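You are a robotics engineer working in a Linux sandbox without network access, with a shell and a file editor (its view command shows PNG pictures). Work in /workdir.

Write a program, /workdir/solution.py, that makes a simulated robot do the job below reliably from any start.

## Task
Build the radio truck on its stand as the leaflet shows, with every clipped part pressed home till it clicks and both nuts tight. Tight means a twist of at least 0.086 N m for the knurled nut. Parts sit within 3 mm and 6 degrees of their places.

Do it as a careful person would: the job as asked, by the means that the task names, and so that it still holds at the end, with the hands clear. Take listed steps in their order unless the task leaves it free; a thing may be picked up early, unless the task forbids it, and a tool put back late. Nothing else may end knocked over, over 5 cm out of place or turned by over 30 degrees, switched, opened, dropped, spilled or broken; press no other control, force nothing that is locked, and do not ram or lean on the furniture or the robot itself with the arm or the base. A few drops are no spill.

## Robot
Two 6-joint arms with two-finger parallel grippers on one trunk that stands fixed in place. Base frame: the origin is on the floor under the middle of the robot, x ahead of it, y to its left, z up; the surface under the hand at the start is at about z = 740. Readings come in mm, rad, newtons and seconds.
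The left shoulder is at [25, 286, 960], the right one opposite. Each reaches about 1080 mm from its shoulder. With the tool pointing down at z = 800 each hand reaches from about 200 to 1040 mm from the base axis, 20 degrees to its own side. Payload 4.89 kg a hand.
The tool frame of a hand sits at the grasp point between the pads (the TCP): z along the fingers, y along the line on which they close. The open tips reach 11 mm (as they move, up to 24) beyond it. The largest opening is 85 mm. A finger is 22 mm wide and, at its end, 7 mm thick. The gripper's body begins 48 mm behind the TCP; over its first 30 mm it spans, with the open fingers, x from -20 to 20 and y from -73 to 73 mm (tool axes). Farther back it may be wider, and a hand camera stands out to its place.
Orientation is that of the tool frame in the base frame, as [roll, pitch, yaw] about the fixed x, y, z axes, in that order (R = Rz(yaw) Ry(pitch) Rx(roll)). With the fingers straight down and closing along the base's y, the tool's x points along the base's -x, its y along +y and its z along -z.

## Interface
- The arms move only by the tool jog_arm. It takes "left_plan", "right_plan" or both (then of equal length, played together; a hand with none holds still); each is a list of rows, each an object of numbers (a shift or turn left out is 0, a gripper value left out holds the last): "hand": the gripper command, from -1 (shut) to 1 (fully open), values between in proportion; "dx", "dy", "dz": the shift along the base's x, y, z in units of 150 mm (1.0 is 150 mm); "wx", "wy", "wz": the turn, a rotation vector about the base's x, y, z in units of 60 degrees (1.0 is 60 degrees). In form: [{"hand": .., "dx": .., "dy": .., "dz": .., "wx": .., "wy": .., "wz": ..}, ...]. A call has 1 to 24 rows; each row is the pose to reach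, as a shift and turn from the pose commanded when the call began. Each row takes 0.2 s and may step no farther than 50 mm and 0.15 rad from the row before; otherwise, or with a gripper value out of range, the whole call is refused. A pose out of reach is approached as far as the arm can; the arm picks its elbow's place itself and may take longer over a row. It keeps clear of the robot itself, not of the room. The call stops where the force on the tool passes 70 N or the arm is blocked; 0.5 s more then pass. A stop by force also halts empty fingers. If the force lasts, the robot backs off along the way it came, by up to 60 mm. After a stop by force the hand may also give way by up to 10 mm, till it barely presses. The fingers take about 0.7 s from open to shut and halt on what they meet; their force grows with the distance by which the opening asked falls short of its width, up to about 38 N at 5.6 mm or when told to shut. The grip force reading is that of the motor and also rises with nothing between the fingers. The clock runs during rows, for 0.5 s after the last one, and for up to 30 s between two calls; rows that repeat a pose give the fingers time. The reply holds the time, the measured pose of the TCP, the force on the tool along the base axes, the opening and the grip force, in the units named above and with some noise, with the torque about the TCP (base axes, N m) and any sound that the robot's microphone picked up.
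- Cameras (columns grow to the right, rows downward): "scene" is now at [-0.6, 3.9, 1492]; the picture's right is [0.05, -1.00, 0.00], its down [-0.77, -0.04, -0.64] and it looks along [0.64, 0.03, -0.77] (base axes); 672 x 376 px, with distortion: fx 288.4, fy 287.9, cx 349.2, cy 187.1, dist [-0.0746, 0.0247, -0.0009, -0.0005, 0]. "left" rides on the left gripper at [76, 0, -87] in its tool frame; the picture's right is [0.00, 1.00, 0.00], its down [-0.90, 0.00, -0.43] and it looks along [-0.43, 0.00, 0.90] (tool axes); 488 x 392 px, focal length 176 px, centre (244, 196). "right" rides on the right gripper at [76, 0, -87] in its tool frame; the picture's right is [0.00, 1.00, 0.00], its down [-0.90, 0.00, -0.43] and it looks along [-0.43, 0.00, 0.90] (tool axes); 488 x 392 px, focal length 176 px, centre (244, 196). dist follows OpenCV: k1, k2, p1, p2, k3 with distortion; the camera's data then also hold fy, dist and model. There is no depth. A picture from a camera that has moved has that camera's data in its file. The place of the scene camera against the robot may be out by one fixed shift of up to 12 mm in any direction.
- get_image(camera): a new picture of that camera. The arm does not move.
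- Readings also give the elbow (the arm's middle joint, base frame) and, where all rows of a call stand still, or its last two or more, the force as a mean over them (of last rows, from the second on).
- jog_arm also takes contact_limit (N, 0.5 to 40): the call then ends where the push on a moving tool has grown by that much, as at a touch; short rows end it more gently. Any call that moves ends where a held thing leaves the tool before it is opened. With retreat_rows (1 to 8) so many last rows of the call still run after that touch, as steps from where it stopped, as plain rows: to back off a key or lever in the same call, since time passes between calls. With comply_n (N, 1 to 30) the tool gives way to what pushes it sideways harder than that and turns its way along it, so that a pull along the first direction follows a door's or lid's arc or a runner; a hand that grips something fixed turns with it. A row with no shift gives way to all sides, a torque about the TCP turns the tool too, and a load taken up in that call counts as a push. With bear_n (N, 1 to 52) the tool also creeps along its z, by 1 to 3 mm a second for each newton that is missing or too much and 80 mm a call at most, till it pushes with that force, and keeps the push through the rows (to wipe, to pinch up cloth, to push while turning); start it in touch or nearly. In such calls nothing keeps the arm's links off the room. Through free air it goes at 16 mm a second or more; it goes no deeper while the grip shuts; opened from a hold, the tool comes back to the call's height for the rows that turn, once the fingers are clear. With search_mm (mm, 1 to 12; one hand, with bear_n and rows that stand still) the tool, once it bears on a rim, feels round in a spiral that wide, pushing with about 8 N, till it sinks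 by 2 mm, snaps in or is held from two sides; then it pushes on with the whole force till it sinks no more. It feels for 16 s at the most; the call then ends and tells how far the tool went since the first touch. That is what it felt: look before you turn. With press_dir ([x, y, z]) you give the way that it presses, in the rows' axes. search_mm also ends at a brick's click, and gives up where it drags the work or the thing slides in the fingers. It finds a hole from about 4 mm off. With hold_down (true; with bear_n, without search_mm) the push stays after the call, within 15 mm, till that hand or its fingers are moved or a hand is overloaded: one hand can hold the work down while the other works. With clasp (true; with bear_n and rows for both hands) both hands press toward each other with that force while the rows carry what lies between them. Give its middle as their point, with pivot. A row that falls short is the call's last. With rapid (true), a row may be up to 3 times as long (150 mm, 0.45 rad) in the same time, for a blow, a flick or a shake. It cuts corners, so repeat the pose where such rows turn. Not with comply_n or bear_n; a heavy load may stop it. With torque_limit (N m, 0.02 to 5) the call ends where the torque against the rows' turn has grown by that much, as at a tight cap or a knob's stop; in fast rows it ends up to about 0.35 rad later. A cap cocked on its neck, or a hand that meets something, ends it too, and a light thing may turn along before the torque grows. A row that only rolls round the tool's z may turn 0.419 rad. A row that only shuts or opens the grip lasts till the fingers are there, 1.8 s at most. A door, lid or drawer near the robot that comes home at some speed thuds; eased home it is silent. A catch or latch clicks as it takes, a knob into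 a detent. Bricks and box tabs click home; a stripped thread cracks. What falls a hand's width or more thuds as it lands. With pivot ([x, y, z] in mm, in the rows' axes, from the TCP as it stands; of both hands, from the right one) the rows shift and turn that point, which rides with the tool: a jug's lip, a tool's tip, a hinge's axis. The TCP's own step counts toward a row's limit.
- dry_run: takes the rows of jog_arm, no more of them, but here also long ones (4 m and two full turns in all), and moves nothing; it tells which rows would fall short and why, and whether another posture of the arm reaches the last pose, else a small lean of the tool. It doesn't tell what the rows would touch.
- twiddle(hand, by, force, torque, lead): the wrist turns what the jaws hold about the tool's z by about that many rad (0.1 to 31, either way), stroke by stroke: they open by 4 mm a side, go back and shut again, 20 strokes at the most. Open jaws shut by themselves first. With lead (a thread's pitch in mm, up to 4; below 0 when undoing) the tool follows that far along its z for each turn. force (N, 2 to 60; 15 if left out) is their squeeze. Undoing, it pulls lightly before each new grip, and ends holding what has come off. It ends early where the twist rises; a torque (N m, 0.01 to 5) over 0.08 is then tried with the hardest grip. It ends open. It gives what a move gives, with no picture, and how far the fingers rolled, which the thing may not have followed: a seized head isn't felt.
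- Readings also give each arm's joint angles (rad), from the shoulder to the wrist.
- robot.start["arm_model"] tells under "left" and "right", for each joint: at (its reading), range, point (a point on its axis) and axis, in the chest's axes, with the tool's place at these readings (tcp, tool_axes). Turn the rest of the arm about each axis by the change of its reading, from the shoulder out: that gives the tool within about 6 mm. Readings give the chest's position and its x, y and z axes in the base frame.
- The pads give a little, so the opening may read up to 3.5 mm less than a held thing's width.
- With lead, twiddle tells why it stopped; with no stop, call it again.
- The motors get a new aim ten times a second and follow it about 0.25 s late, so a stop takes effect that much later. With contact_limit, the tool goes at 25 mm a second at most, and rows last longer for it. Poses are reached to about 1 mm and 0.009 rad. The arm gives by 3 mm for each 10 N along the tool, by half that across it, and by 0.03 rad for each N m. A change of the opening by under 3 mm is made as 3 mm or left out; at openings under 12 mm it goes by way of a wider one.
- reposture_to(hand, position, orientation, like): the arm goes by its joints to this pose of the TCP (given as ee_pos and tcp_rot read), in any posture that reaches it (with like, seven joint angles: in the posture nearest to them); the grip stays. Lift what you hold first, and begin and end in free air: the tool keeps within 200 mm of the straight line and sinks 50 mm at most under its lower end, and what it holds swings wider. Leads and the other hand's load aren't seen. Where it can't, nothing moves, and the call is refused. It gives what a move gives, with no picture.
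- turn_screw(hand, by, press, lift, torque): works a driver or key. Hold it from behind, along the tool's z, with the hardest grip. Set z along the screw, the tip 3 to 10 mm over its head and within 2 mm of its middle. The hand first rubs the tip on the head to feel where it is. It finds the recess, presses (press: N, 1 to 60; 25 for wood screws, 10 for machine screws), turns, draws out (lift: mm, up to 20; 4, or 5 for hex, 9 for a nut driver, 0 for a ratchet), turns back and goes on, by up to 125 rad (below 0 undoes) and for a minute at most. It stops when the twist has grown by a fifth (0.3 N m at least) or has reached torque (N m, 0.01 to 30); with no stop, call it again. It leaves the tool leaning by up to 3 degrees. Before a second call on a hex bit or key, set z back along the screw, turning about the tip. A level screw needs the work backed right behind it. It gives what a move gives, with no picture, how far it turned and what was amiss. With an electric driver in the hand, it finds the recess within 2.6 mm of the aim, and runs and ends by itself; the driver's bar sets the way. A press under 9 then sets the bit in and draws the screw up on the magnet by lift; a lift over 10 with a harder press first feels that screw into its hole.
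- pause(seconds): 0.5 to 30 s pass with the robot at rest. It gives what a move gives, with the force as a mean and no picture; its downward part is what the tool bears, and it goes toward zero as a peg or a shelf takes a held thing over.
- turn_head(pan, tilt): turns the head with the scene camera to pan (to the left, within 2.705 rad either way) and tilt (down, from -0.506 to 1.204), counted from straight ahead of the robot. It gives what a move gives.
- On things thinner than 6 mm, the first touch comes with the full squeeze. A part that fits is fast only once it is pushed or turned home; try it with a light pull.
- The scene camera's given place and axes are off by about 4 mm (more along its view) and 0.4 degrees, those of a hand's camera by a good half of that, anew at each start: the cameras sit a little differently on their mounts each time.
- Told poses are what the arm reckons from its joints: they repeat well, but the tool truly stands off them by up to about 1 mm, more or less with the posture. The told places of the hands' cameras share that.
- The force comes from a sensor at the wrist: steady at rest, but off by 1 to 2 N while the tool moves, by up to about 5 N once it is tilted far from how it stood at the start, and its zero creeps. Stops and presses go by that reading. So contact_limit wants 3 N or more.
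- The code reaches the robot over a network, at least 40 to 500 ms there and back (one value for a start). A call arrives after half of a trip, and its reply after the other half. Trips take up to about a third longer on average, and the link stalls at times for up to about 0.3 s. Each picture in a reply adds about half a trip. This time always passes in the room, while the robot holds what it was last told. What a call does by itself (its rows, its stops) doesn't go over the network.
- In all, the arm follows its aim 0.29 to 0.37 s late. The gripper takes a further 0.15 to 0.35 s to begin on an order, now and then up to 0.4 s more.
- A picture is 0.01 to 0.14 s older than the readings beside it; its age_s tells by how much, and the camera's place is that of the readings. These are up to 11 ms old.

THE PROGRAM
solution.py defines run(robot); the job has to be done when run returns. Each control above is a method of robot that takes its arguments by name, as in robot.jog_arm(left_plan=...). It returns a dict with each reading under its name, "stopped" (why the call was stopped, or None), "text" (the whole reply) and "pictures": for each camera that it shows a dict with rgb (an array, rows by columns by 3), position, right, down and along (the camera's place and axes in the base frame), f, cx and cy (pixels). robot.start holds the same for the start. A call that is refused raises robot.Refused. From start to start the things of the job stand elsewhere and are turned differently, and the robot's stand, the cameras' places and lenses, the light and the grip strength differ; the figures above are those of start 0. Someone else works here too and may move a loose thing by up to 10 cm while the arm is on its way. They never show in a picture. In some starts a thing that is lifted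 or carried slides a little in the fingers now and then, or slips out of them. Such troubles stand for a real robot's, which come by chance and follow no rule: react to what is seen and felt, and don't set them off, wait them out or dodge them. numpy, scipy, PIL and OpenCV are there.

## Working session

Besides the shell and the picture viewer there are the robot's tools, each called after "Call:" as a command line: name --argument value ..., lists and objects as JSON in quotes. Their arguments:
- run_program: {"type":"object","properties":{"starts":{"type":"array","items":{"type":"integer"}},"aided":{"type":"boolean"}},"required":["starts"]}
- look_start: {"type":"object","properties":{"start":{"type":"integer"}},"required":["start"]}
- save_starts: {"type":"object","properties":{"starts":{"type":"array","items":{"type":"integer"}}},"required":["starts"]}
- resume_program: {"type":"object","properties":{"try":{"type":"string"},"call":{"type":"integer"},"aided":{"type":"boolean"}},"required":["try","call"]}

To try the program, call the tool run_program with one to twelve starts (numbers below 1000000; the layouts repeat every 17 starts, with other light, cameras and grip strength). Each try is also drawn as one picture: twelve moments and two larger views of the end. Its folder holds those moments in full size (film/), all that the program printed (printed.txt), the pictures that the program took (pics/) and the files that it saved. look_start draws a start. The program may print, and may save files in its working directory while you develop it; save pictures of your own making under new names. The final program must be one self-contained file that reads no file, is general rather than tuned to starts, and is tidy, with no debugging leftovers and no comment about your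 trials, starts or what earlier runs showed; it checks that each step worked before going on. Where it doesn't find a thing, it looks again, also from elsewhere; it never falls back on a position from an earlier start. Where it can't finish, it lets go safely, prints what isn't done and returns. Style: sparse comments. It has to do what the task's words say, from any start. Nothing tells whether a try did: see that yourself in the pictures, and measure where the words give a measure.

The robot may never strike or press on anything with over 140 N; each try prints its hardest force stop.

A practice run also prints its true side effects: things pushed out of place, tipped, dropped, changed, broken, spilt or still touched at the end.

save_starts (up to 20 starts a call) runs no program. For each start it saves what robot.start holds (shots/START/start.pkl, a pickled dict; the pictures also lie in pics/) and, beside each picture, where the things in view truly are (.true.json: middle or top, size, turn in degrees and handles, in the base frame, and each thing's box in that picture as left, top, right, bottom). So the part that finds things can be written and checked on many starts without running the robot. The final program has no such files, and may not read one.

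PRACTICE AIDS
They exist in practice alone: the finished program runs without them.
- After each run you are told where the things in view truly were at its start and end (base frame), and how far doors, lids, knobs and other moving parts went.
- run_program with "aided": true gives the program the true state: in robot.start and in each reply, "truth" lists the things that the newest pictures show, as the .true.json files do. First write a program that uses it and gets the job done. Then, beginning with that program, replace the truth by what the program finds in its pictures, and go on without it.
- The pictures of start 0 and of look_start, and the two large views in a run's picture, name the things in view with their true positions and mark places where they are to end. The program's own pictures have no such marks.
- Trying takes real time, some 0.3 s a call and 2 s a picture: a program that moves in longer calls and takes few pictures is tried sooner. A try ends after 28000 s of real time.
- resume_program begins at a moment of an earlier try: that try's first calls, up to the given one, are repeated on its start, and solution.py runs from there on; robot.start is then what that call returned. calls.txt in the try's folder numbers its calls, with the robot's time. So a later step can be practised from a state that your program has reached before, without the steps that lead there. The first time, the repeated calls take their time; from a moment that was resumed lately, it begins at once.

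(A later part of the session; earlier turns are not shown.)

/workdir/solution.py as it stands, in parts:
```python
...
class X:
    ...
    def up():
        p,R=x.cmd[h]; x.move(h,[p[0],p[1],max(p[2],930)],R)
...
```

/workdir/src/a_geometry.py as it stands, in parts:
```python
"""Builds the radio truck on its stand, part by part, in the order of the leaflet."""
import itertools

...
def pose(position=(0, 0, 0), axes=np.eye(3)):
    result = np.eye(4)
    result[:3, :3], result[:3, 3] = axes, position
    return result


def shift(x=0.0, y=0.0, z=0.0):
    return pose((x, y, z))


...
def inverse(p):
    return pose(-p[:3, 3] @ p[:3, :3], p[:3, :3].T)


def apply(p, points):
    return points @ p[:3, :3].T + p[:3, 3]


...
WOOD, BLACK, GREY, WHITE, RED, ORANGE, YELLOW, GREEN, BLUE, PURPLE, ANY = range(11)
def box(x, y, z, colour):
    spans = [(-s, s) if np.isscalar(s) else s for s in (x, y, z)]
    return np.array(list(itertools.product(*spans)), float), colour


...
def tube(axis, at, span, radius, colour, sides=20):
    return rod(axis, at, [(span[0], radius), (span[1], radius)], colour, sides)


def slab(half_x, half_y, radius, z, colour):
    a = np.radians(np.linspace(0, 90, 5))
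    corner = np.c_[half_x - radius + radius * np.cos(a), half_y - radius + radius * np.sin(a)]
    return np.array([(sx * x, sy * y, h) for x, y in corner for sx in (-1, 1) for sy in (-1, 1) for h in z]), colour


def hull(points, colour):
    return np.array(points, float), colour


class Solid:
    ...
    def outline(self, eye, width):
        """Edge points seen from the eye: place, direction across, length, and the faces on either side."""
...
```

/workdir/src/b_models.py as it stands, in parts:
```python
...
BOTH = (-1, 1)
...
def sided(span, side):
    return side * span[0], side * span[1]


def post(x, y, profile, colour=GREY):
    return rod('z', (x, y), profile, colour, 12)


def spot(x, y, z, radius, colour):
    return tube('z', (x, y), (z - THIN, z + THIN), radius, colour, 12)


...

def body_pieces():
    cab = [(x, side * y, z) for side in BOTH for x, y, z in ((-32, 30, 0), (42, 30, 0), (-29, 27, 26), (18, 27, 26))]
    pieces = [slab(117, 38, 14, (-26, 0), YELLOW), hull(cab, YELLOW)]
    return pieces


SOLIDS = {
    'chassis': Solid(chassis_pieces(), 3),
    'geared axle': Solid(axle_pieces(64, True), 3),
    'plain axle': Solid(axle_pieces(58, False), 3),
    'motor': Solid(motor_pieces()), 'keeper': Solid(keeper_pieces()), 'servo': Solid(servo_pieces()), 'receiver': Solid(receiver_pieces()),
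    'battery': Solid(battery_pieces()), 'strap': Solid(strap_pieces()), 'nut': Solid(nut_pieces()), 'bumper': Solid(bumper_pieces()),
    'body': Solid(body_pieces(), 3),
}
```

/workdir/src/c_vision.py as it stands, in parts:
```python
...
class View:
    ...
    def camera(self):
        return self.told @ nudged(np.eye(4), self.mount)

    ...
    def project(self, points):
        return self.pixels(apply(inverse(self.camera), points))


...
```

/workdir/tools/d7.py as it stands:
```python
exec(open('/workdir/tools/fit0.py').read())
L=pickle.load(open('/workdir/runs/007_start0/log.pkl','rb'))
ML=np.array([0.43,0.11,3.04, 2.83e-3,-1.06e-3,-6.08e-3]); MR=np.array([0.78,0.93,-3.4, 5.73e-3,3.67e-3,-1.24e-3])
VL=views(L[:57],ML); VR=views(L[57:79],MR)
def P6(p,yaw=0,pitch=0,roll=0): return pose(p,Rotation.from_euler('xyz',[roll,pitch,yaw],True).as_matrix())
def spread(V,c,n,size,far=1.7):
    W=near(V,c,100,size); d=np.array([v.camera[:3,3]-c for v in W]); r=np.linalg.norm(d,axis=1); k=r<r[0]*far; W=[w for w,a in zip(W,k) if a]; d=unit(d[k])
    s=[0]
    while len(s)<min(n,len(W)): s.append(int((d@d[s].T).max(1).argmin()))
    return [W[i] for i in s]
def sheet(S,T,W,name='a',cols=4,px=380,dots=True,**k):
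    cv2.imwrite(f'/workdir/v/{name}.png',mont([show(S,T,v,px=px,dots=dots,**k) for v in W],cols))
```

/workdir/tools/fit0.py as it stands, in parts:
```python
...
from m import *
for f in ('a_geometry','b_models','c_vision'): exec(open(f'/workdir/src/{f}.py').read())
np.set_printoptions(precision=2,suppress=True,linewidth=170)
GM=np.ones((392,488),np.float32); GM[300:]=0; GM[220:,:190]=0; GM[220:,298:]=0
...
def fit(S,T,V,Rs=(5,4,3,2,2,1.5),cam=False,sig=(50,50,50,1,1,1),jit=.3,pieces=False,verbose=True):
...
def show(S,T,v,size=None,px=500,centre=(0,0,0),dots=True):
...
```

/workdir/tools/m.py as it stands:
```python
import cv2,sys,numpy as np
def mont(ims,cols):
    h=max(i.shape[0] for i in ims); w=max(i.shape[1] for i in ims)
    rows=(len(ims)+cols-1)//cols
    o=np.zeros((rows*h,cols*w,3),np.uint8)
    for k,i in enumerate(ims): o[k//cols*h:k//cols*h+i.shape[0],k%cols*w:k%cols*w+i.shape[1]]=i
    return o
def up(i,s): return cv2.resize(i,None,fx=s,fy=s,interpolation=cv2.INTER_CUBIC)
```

View /workdir/v/a.png

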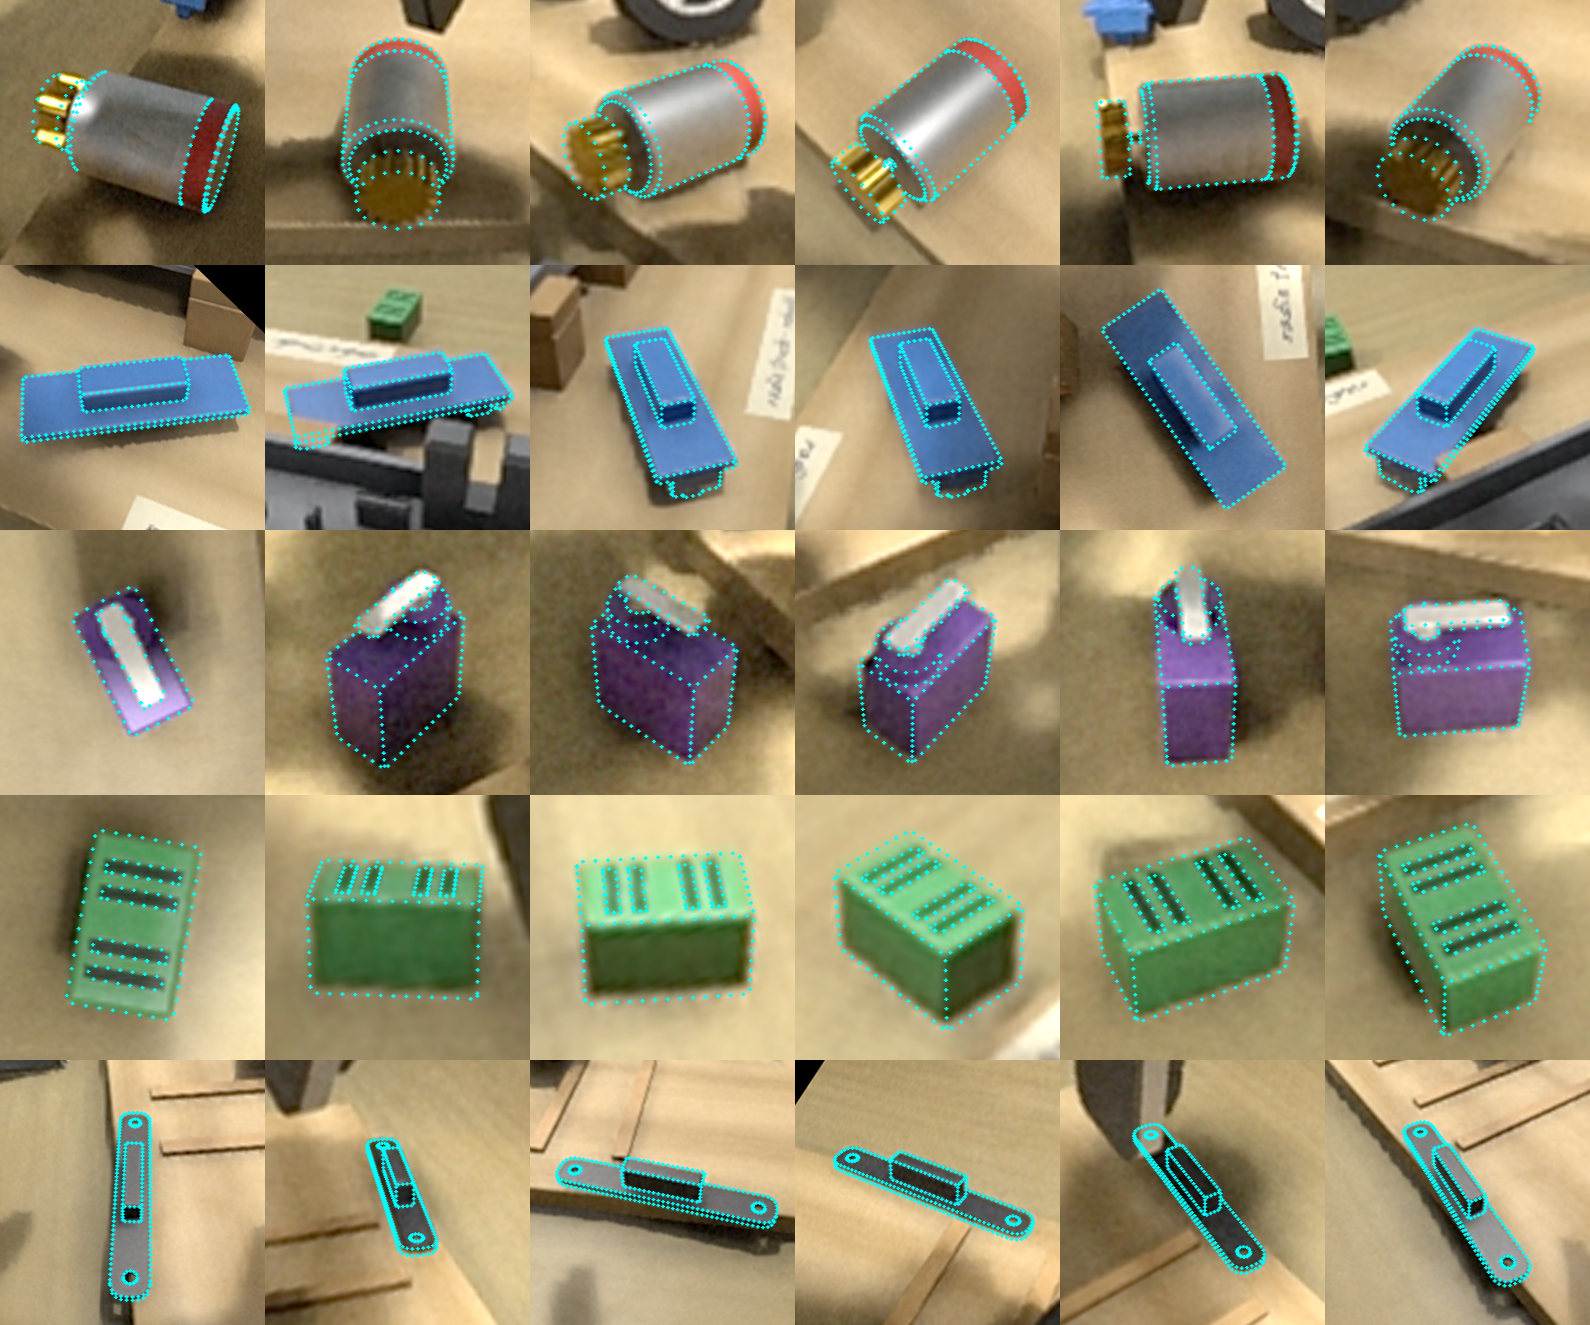

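```bash
cd /workdir; cat > /tmp/l.py <<'E'
exec(open('/workdir/tools/d7.py').read())
S=SOLIDS['body']; T=P6((783,-307,776),-119,-7.5,0)
W=VR[:11]
T,_=fit(S,T,W,pieces=True,Rs=(8,8,6,5,4,3,3,2,2,2,1.5))
def ortho2(V,T,ex,ey,o,w,h,Sc,power=4):
    ex,ey,o=[np.array(a,float) for a in (ex,ey,o)]; n=T[:3,:3]@np.cross(ex,ey)
    u,v=np.meshgrid(np.arange(int(w*Sc))/Sc-w/2,h/2-np.arange(int(h*Sc))/Sc)
    X=apply(T,o+ex*u[...,None]+ey*v[...,None]); acc=0; Wt=1e-12
    for p in V:
        m=p.project(X).astype(np.float32); d=p.camera[:3,3]-X; r=np.linalg.norm(d,axis=2)
        wt=(np.clip(d@n/r,0,1)*100/r)**power*cv2.remap(GM,m,None,cv2.INTER_LINEAR)
        acc=acc+cv2.remap(p.rgb[...,::-1],m,None,cv2.INTER_CUBIC)*wt[...,None]; Wt=Wt+wt
    im=np.clip(acc/Wt[...,None],0,255).astype(np.uint8)
    for a in np.arange(-np.floor(w/20)*10,w/2,10):
        for b in np.arange(-np.floor(h/20)*10,h/2,10): cv2.circle(im,(int((a+w/2)*Sc),int((h/2-b)*Sc)),1,(255,0,0),-1)
        cv2.putText(im,str(int(a)),(int((a+w/2)*Sc)-8,12),0,.4,(255,0,0))
    for b in np.arange(-np.floor(h/20)*10,h/2,10): cv2.putText(im,str(int(b)),(0,int((h/2-b)*Sc)+4),0,.4,(255,0,0))
    return im
a=ortho2(W,T,EX,EY,(0,0,0),260,90,6); b=ortho2(W,T,EX,EY,(0,0,26),260,70,6); c=ortho2(VR,T,EX,EZ,(0,-32,0),260,80,6)
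cv2.imwrite('v/a.png',np.vstack([a,b,c]))
sheet(S,T,spread(VR,T[:3,3],6,130,far=2),'b',cols=3,px=520,size=260)
E
python /tmp/l.py
```

```text
pos [ 782.44 -305.93  774.94] eul [  -7.76   -2.39 -118.82] res 0.534 mount [ 0.78  0.93 -3.4   5.73  3.67 -1.24] jit [0.28 0.46 0.15]
0 [-117.0-0.2 117.0+0.3] [-38.0+0.0 38.0+0.0] [-26.0+1.2 0.0-0.5] 926
1 [-32.0-0.3 42.0+0.2] [-30.0+0.1 30.0-0.2] [0.0+0.6 26.0+0.7] 305
```

View /workdir/v/a.png

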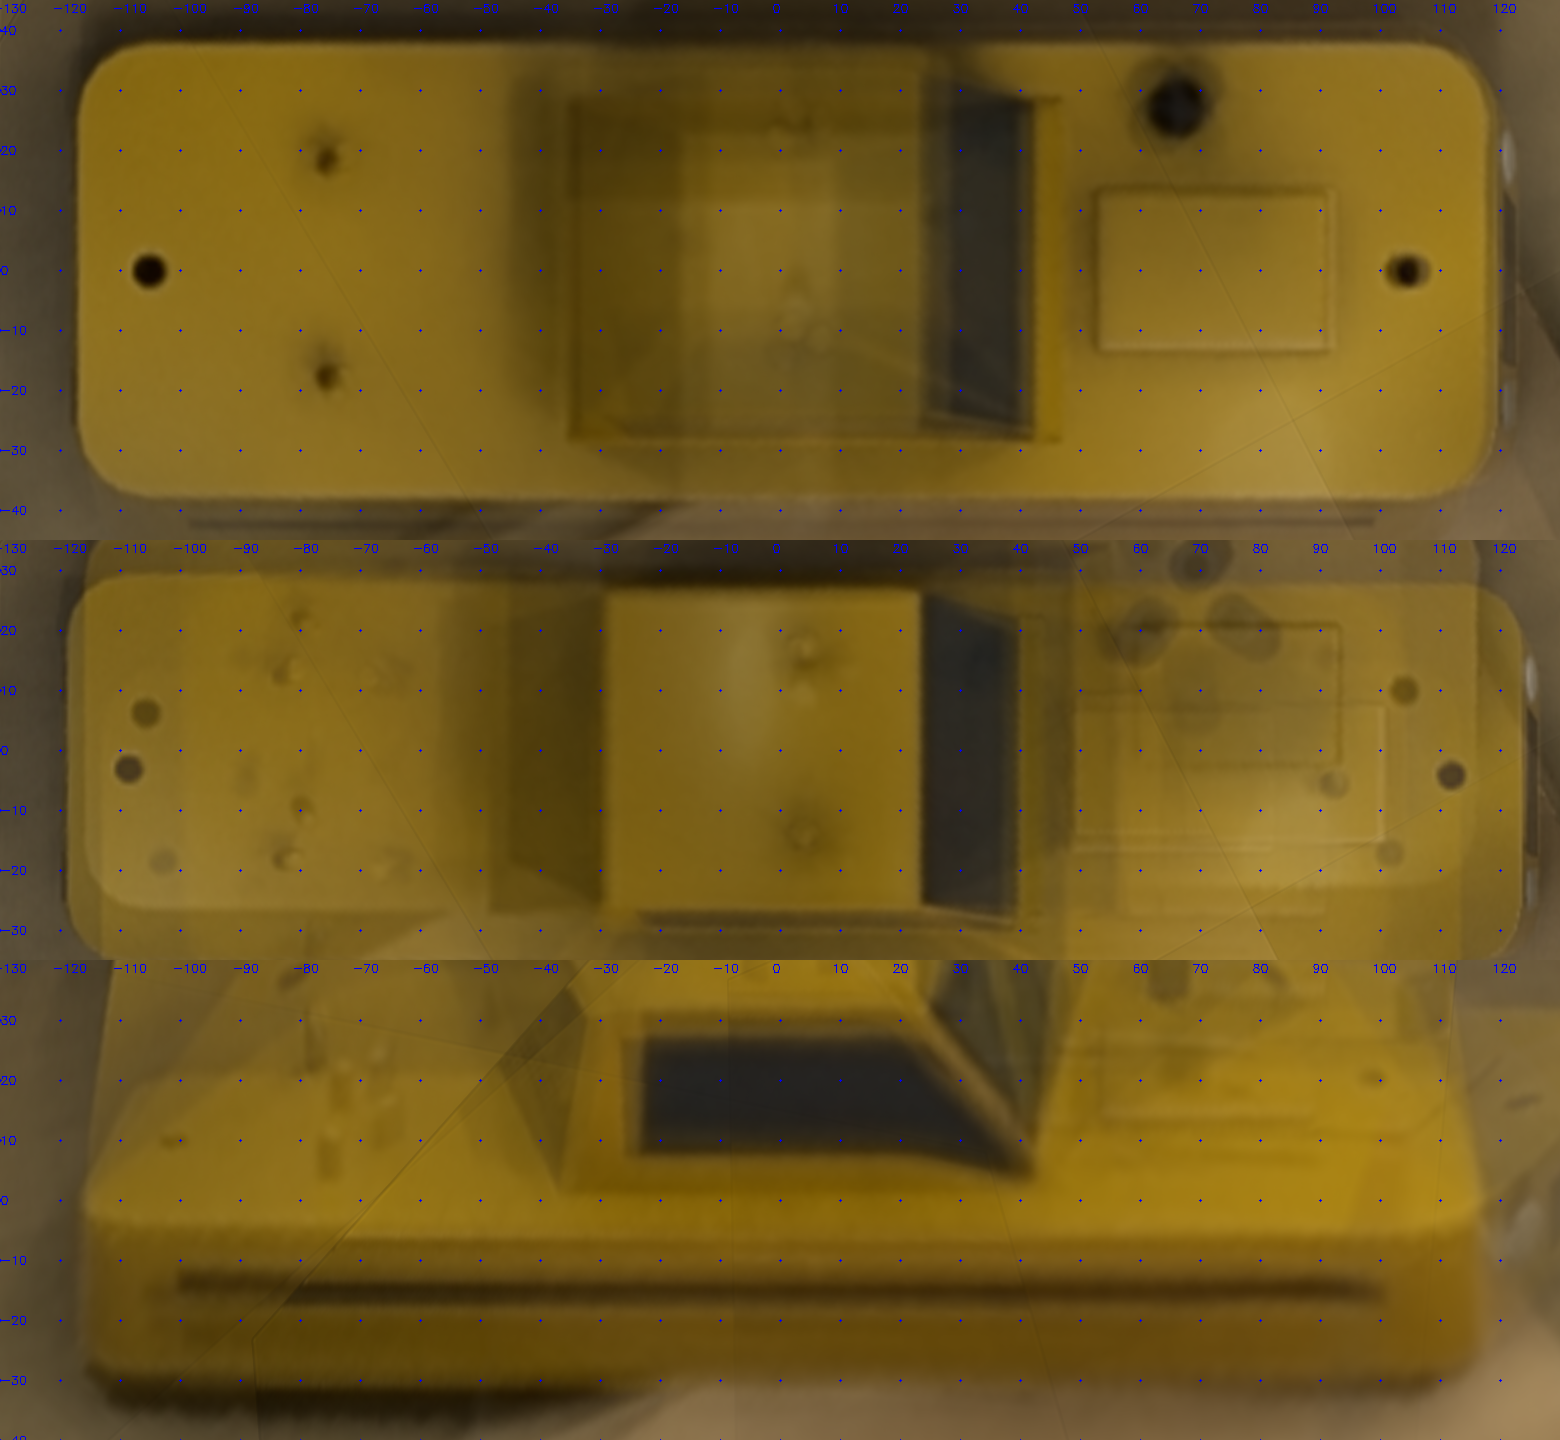

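```bash
cd /workdir; python - <<'E'
s=open('src/b_models.py').read()
a=s.index('def body_pieces'); b=s.index('SOLIDS =')
s=s[:a]+'''def body_pieces():
    def pane(points, out):
        return hull([np.add(p, lift * np.array(out)) for p in points for lift in (-1, 0.3)], BLACK)

    cab = [(x, side * 28, z) for side in BOTH for x, z in ((-36, 0), (46, 0), (-32, 29), (22, 29))]
    pieces = [slab(118, 38, 14, (-24.5, 0), YELLOW), hull(cab, YELLOW), box((52, 92), 13, (0, 1.5), YELLOW),
              pane([(x, side * 26, z) for side in BOTH for x, z in ((42.5, 4.2), (24, 26.6))], (0.77, 0, 0.64)),
              box((118, 118.3), 13, (-17, -5), BLACK), post(66, 27, [(0, 4.5), (10, 4.5)], BLACK)]
    pieces += [spot(x, 0, 0, 2.9, BLACK) for x in (-106, 104)]
    for side in BOTH:
        pieces += [post(-76, 18 * side, [(0, 2), (7, 2)], YELLOW), post(4, 15 * side, [(29, 2), (36, 2)], YELLOW),
                   pane([(x, side * 28, z) for x, z in ((-24, 5), (38, 5), (20, 25), (-24, 25))], (0, side, 0)),
                   box(100, sided((38, 38.2), side), (-11, -8), BLACK)]
    return pieces


def spoiler_pieces():
    pieces = [box(15, 44, (20, 23), RED), box((-15, -13), 44, (23, 29), RED)]
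    for side in BOTH:
        pieces += [box(17, sided((44, 46), side), (18, 34), RED), post(0, 18 * side, [(0, 5), (20, 5)], RED)]
    return pieces


def lamp_bar_pieces():
    return [box(5.5, 25, 6, BLACK)] + [tube('x', (y, 0), (5.5, 6.5), 4, WHITE, 12) for y in (-18, -6, 6, 18)] + [
        spot(0, 15 * side, -6, 2.4, ANY) for side in BOTH]


def stopper_pieces():
    return [rod('z', (0, 0), [(-6.7, 7), (5.2, 7), (6.7, 5.5)], BLACK), spot(0, 0, -6.7, 2.8, ANY)]


def aerial_pieces():
    return [post(0, 0, [(-8, 2), (0, 2)], BLACK), post(0, 0, [(0, 3.5), (14, 3.5)], BLACK), post(0, 0, [(14, 1.5), (112, 1.5)], WHITE),
            post(0, 0, [(112, 2.5), (120, 2.5)], RED)]


'''+s[b:]
s=s.replace("    'body': Solid(body_pieces(), 3),\n","    'body': Solid(body_pieces(), 3), 'spoiler': Solid(spoiler_pieces()), 'lamp bar': Solid(lamp_bar_pieces()), 'stopper': Solid(stopper_pieces()), 'aerial': Solid(aerial_pieces()),\n")
open('src/b_models.py','w').write(s)
E
cat > /tmp/l.py <<'E'
exec(open('/workdir/tools/d7.py').read())
S=SOLIDS['body']; T=P6((782.44,-305.93,774.94),-118.82,-2.39,-7.76)@shift(.7)
T,_=fit(S,T,VR[:11],pieces=True,cam=True,Rs=(4,3,3,2,2,2,1.5))
ims=[show(S,T,v,px=530,size=250) for v in spread(VR,T[:3,3],3,130,far=2)]
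top=mont(ims,3)
ims=[]
for name,T,size,V in (('spoiler',P6((567,-285,753.5),113),115,VR),('bumper',P6((559,-204,761.5),159),75,VR),('aerial',P6((583.3+17,40.3-255.5,768),0),150,VR)):
    S=SOLIDS[name]; c=(0,0,60) if name=='aerial' else (0,0,15) if name=='spoiler' else (0,0,0)
    W=spread(V,apply(T,np.array(c)),10,size*.7,far=2); print(name,len(W))
    T,_=fit(S,T,W,pieces=True,Rs=(3,3,2,2,2,1.5))
    ims+=[show(S,T,v,px=318,size=size,centre=c) for v in (W+W+W)[:5]]
cv2.imwrite('v/a.png',np.vstack([top,mont(ims,5)]))
E
python /tmp/l.py
```

```text
pos [ 782.04 -306.2   772.84] eul [  -7.47   -2.15 -119.31] res 0.557 mount [ 1.72 -1.5  -3.16 -1.09 -2.36  4.82] jit [0.15 0.16 0.14]
0 [-118.0-0.1 118.0+0.1] [-38.0+0.1 38.0+0.0] [-24.5+0.3 0.0-0.2] 1479
1 [-36.0+0.3 46.0+0.2] [-28.0+0.0 28.0-0.5] [0.0-0.5 29.0-0.2] 309
2 [52.0+0.2 92.0-0.4] [-13.0+0.1 13.0-0.3] [0.0+0.2 1.5-0.4] 98
3 [23.2-0.5 42.7-0.9] [-26.0-0.0 26.0+0.4] [3.6+0.6 26.8+1.0] 116
4 [118.0-0.0 118.3+0.4] [-13.0-0.0 13.0-0.2] [-17.0-0.1 -5.0+0.0] 2
5 [61.7-0.2 70.3+0.2] [22.7-0.1 31.3+0.3] [0.0+0.3 10.0+0.0] 83
6 [-108.8+0.2 -103.2-0.4] [-2.8+0.3 2.8-0.2] [-0.2-0.1 0.2-0.5] 27
7 [101.2+0.3 106.8-0.1] [-2.8+0.2 2.8-0.2] [-0.2-0.0 0.2-0.2] 31
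8 [-77.9-0.1 -74.1-0.1] [-19.9+0.1 -16.1+0.0] [0.0-0.1 7.0+0.2] 35
9 [2.1-0.0 5.9-0.1] [-16.9+0.1 -13.1-0.0] [29.0+0.3 36.0-0.2] 33
10 [-24.0-0.2 38.0+0.3] [-28.3+0.1 -27.0+0.0] [5.0+0.4 25.0+0.1] 30
11 [-100.0+0.1 100.0-0.2] [-38.2-0.4 -38.0+0.0] [-11.0+0.1 -8.0-0.0] 117
12 [-77.9-0.0 -74.1-0.1] [16.1+0.1 19.9+0.1] [0.0-0.2 7.0+0.1] 36
13 [2.1+0.1 5.9-0.2] [13.1+0.1 16.9-0.0] [29.0+0.1 36.0-0.4] 38
14 [-24.0-0.3 38.0+0.0] [27.0-0.0 28.3+0.2] [5.0+0.1 25.0-0.0] 31
15 [-100.0-0.4 100.0-0.1] [38.0-0.0 38.2-0.5] [-11.0+0.1 -8.0-0.0] 22
spoiler 10
pos [ 566.57 -285.12  754.46] eul [  0.22   1.36 112.59] res 0.54 mount [ 1.72 -1.5  -3.16 -1.09 -2.36  4.82] jit [0.12 0.24 0.15]
0 [-15.0-0.2 15.0+0.1] [-44.0-0.3 44.0+0.7] [20.0+0.9 23.0+0.1] 205
1 [-15.0+0.1 -13.0-0.1] [-44.0+0.1 44.0-0.1] [23.0+0.2 29.0+0.1] 224
2 [-17.0+0.2 17.0-0.1] [-46.0+0.1 -44.0-0.0] [18.0+0.0 34.0-0.9] 111
3 [-4.8+0.2 4.8+0.2] [-22.8+0.1 -13.2-0.2] [0.0+0.0 20.0-0.0] 8
4 [-17.0+0.2 17.0-0.1] [44.0+0.1 46.0-0.1] [18.0-0.1 34.0-0.9] 119
5 [-4.8+0.1 4.8+0.2] [13.2+0.0 22.8-0.2] [0.0-0.0 20.0-0.0] 7
bumper 10
pos [ 559.06 -203.29  760.94] eul [  0.34   1.22 158.19] res 0.329 mount [ 1.72 -1.5  -3.16 -1.09 -2.36  4.82] jit [0.12 0.07 0.05]
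0 [-8.5+0.1 8.5-0.1] [-29.0+0.1 29.0-0.1] [-8.0+0.9 8.0-0.3] 294
1 [-2.5+0.0 2.5+0.0] [-17.5+0.0 -12.5+0.0] [-8.1+0.0 -7.8+0.0] 0
2 [-2.5+0.1 2.5-0.1] [-17.5+0.2 -12.5-0.1] [7.8+0.0 8.1-0.1] 20
3 [-2.5+0.0 2.5+0.0] [12.5+0.0 17.5+0.0] [-8.1+0.0 -7.8+0.0] 0
4 [-2.5+0.1 2.5-0.1] [12.5+0.1 17.5-0.1] [7.8+0.0 8.1-0.1] 22
aerial 10
pos [ 600.05 -214.24  768.86] eul [  0.09  -0.07 -41.08] res 0.493 mount [ 1.72 -1.5  -3.16 -1.09 -2.36  4.82] jit [0.1  0.18 0.05]
0 [-1.9-0.2 1.9+0.3] [-1.9-0.2 1.9+0.1] [-8.0+0.1 0.0-0.0] 5
1 [-3.4-0.3 3.4+0.2] [-3.4-0.2 3.4+0.1] [0.0-0.4 14.0+0.2] 46
2 [-1.4-0.2 1.4+0.1] [-1.4+0.0 1.4+0.0] [14.0+0.5 112.0+0.4] 211
3 [-2.4-0.1 2.4+0.0] [-2.4-0.0 2.4+0.0] [112.0+0.0 120.0-0.1] 14
```

View /workdir/v/a.png

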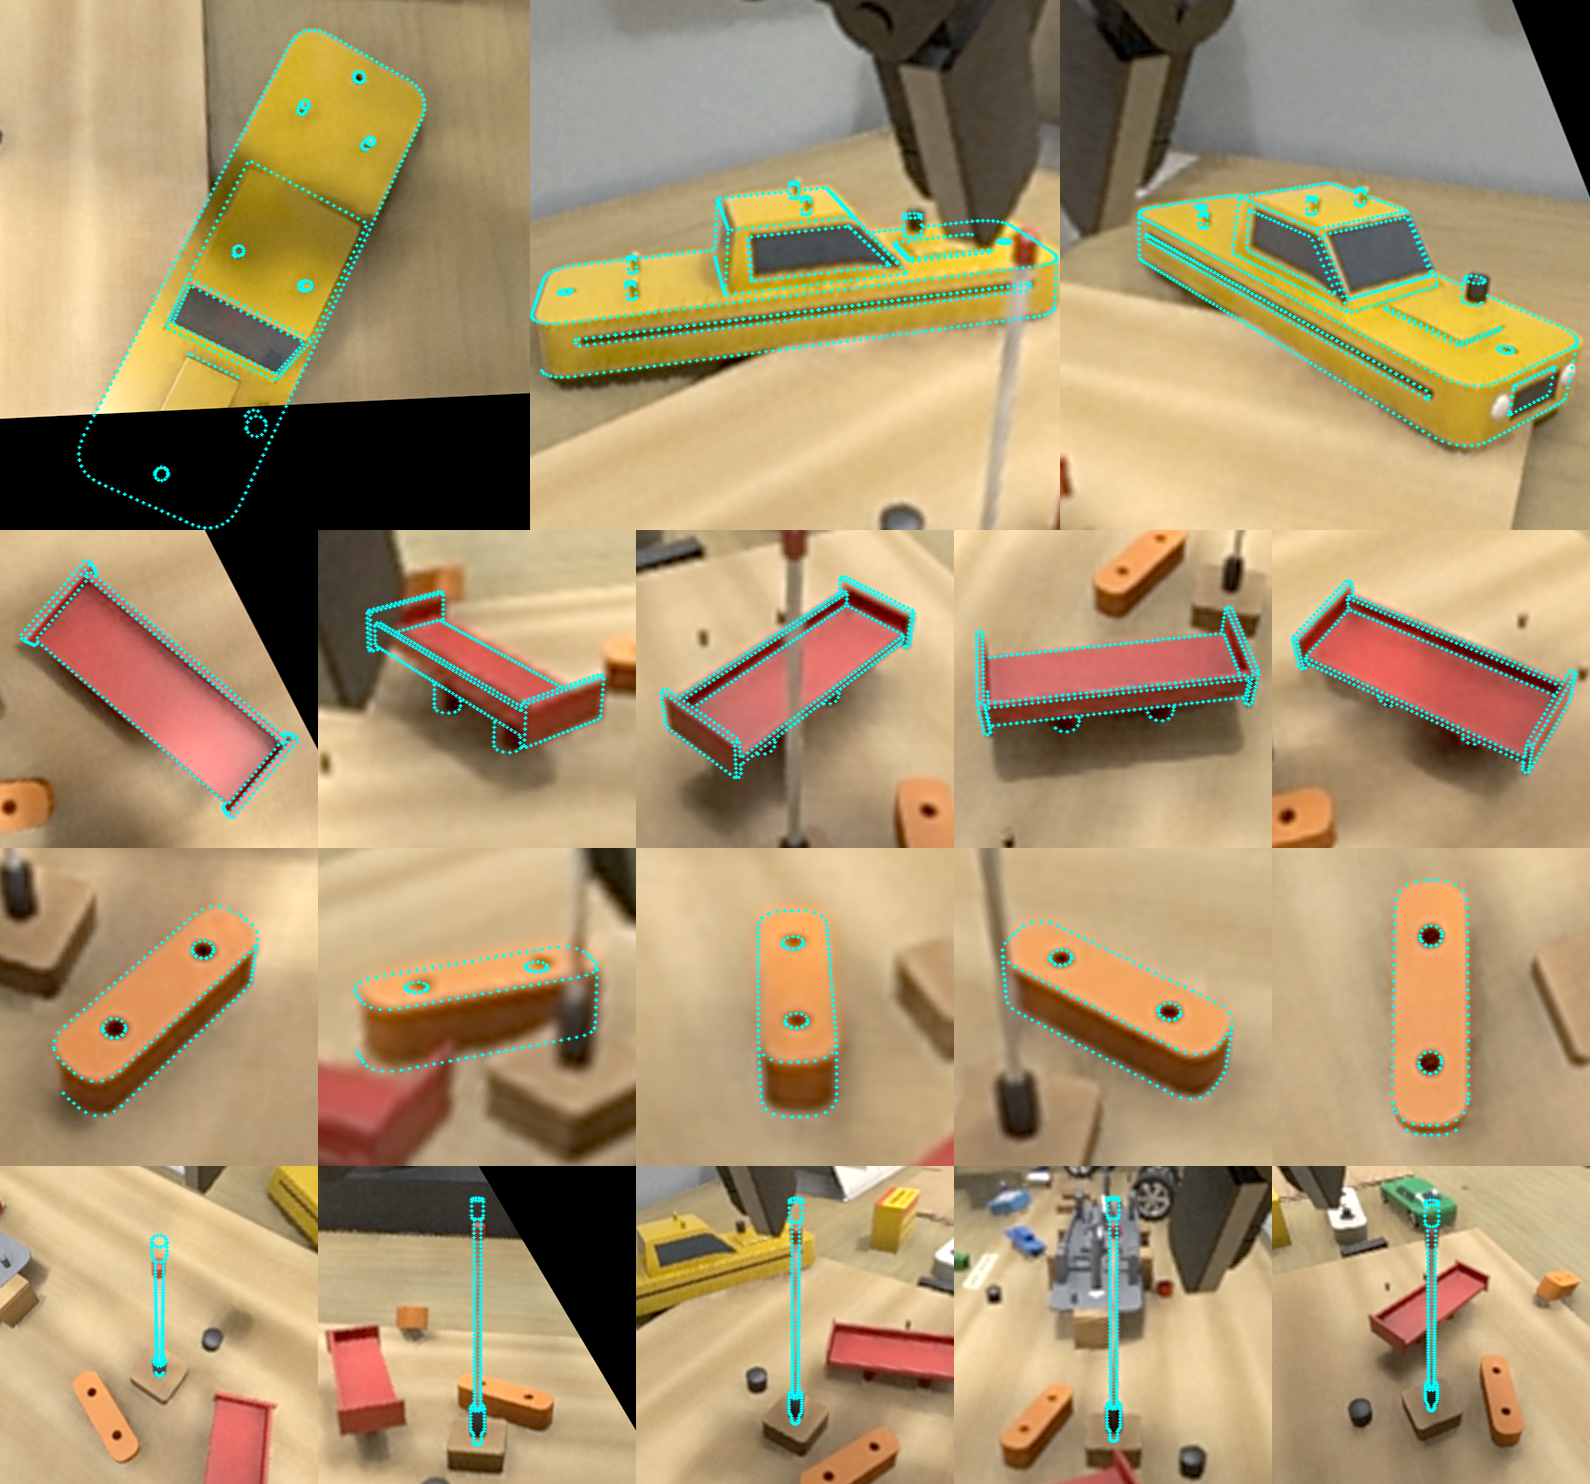

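```bash
cd /workdir; cat > /tmp/l.py <<'E'
exec(open('/workdir/tools/d7.py').read())
s=pickle.load(open('shots/0/start.pkl','rb'))
print({k:v for k,v in s.items() if k not in('pictures','text','truth','arm_model')})
print(s['arm_model'])
print([(l['opening']) for l in L[79:85]])
ims=[up(np.clip(255*(l['pic']['rgb'][170:,60:428,::-1]/255*1.5)**.6,0,255).astype(np.uint8),1.4) for l in L[79:85]]
ims2=[up(np.clip(255*(l['pic']['rgb'][60:340,100:388,::-1]/255*1.5)**.6,0,255).astype(np.uint8),1.34) for l in L[85:89]]
a=mont(ims,3); b=mont(ims2,4)
cv2.imwrite('v/a.png',np.vstack([a[:,:1540],b[:,:1540]]))
E
python /tmp/l.py
```

```text
{'stopped': None, 'time': 0.0, 'left_ee_pos': [538.0, 157.3, 1046.4], 'left_tcp_rot': [3.142, 0.0, -3.141], 'left_wrist_force': [0.0, 0.0, 0.0], 'left_torque': [0.0, 0.0, 0.0], 'left_opening': 85.3, 'left_gripper_force': 0.1, 'left_joint angles': [0.255, 0.113, 0.0, 1.7, 1.813, 1.571, 0.255], 'left_elbow': [105.1, 401.1, 1381.9], 'right_ee_pos': [546.2, -266.1, 1063.9], 'right_tcp_rot': [-3.141, 0.0, 3.139], 'right_wrist_force': [0.0, 0.0, 0.0], 'right_torque': [0.0, 0.0, 0.0], 'right_opening': 85.3, 'right_gripper_force': 0.1, 'right_joint angles': [0.04, 0.019, 0.0, 1.754, 1.773, 1.571, 0.042], 'right_elbow': [68.0, -412.9, 1384.9], 'chest position': [-0.0, 0.1, 960.1], 'chest axes': [[1.0, 0.0, 0.0], [0.0, 1.0, 0.0], [0.0, 0.0, 1.0]], 'head pan, tilt': [0.045, 0.873]}
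{'left': {'at': [0.25429, 0.11345, 0.0, 1.69908, 1.8127, 1.57062, 0.25429], 'range': [[-2.96706, 2.96706], [-1.65806, 1.95477], [0.0, 0.0], [0.03491, 2.86234], [-1.15192, 4.76475], [-2.96706, 2.96706], [-3.05433, 3.05433]], 'point': [[60.0, 420.0, 0.0], [25.3, 286.4, 0.0], [25.3, 286.4, 0.0], [104.8, 401.1, 422.3], [473.2, 305.4, 328.4], [441.2, 182.5, 328.4], [538.0, 157.3, 228.4]], 'axis': [[0.0, 0.0, -1.0], [0.2515, 0.9678, 0.0], [0.0, 0.0, 0.0], [0.2515, 0.9678, 0.0], [-0.2515, -0.9678, 0.0], [0.9678, -0.2515, 0.0001], [0.0, 0.0001, 1.0]], 'slides': [False, False, False, False, False, False, False], 'tcp': [538.0, 157.3, 86.4], 'tool_axes': [[-1.0, -0.0001, 0.0], [-0.0001, 1.0, -0.0001], [0.0, -0.0001, -1.0]]}, 'right': {'at': [0.04049, 0.01885, 0.0, 1.75475, 1.77378, 1.57062, 0.04189], 'range': [[-2.96706, 2.96706], [-1.65806, 1.95477], [0.0, 0.0], [0.03491, 2.86234], [-1.15192, 4.76475], [-2.96706, 2.96706], [-3.05433, 3.05433]], 'point': [[60.0, -420.0, 0.0], [54.4, -282.1, 0.0], [54.4, -282.1, 0.0], [67.7, -412.7, 424.9], [451.4, -397.1, 345.9], [446.2, -270.2, 345.9], [546.2, -266.1, 245.9]], 'axis': [[0.0, 0.0, 1.0], [-0.0406, 0.9992, 0.0], [0.0, 0.0, 0.0], [-0.0406, 0.9992, 0.0], [0.0406, -0.9992, 0.0], [-0.9992, -0.0406, -0.0001], [0.0001, 0.0002, -1.0]], 'slides': [False, False, False, False, False, False, False], 'tcp': [546.2, -266.1, 103.9], 'tool_axes': [[-1.0, 0.0013, -0.0001], [0.0013, 1.0, 0.0002], [0.0001, 0.0002, -1.0]]}}
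[85.3, 64.1, 42.1, 21.2, 10.1, 0.0]
```

View /workdir/v/a.png

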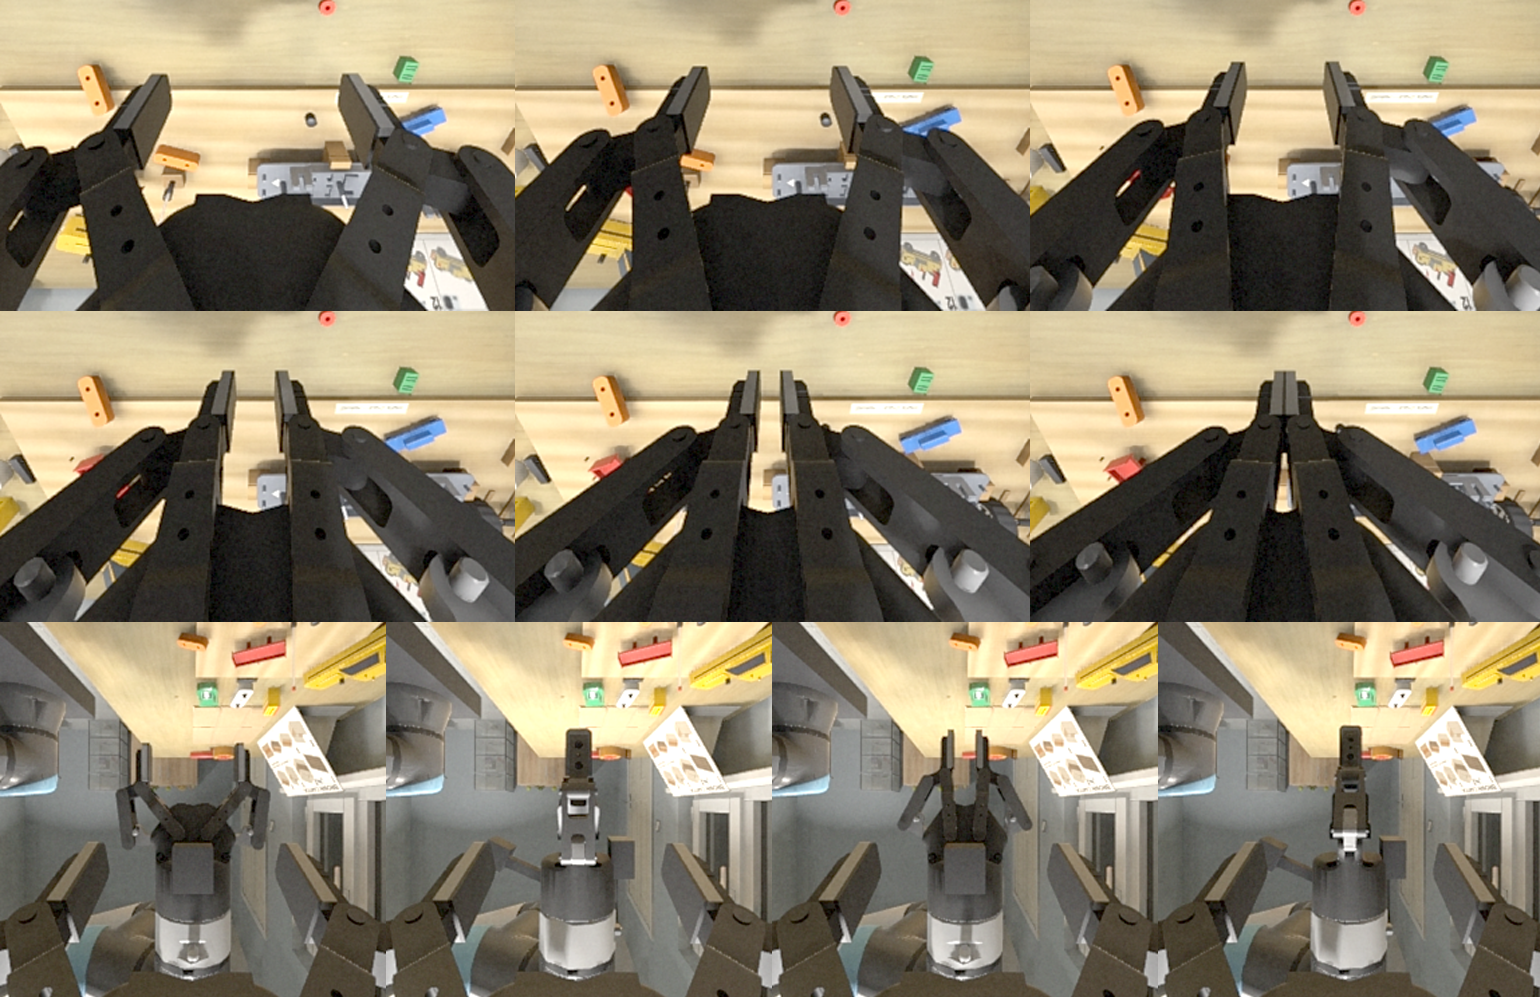

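```bash
cd /workdir; cat > src/b2_gripper.py <<'E'


# ---------------------------------------------------------------- the gripper, in the tool frame

def finger_tip(opening):
    return np.sqrt(57.5 ** 2 - (opening / 2 - 5.65) ** 2) - 33


@functools.cache
def gripper(opening):
    def link(half_x, joints, side):
        ring = np.radians(np.arange(22.5, 360, 45))
        return hull([(x, side * (y + 6.3 * np.cos(a)), z + 6.3 * np.sin(a)) for x in (-half_x, half_x) for y, z in joints for a in ring], BLACK)

    pad, tip = opening / 2, finger_tip(opening)
    swung = 0.51 - np.arcsin((pad - 5.65) / 57.5)
    inner, outer, crank = (pad + 7.5, tip - 44.5), (pad + 25.5, tip - 51), (30.6 + 32 * np.cos(swung), -83.5 + 32 * np.sin(swung))
    pieces = []
    for side in BOTH:
        pieces += [box(11, sided((pad, pad + 7), side), (tip - 37.5, tip), BLACK),
                   hull([(x, side * (pad + y), tip - z) for x in (-7, 7) for y, z in ((7, 6), (13, 9), (14.5, 44), (7, 44))], BLACK),
                   link(13.5, (inner, outer), side), link(19.5, (inner, (13.2, -77.5)), side), link(16, (outer, crank), side)]
    pieces += [hull([(a * x, b * y, z) for a in BOTH for b in BOTH for x, y, z in ((30, 18, -63), (32, 40, -80), (37, 42, -100))], BLACK),
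               tube('z', (0, 0), (-200, -95), 40, BLACK, 12), box((-57, -36), 17, (-123, -84), BLACK),
               hull([(x, y, z) for y in (-16, 16) for x, z in ((38, -125), (38, -112), (62, -90), (90, -77), (100, -98), (70, -112))], BLACK)]
    return Solid(pieces, 6)
E
sed -i 's/^import itertools/import functools\nimport itertools/' src/a_geometry.py
sed -i "s/for f in ('a_geometry','b_models','c_vision')/for f in ('a_geometry','b_models','b2_gripper','c_vision')/" tools/fit0.py
cat > /tmp/l.py <<'E'
exec(open('/workdir/tools/d7.py').read())
MR[:]=[1.72,-1.5,-3.16,-1.09e-3,-2.36e-3,4.82e-3]
def ov(l,v,S,T,crop,sc):
    im=up(np.clip(255*(l['pic']['rgb'][crop[0]:crop[1],crop[2]:crop[3],::-1]/255*1.5)**.6,0,255).astype(np.uint8),sc)
    if S:
        P=apply(T,S.outline(apply(inverse(T),v.camera[:3,3]),.2)[0]); q=(v.project(P)+.5-[crop[2],crop[0]])*sc-.5
        for a in q: cv2.circle(im,(int(a[0]*16),int(a[1]*16)),20,(255,255,0),-1,cv2.LINE_AA,4)
    return im
ims=[]
for l in [L[i] for i in (79,81,82,83)]:
    v=View(l['pic'],MR); T=pose(*l['pose']); S=Solid(gripper(l['opening']).pieces[:-1],1.5)
    ims.append(ov(l,v,S,T,(200,330,114,374),3))
ims2=[]
for l in L[85:89]:
    v=View(l['pic'],ML); T=pose(*l['other'][0]); S=Solid(gripper(l['other'][1]).pieces,2.5)
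    ims2.append(ov(l,v,S,T,(120,280,179,309),3))
a=mont(ims,2); b=mont(ims2,4)
cv2.imwrite('v/a.png',np.vstack([a[:,:1560],b[:,:1560]]))
E
python /tmp/l.py
```

```text
(no output)
```

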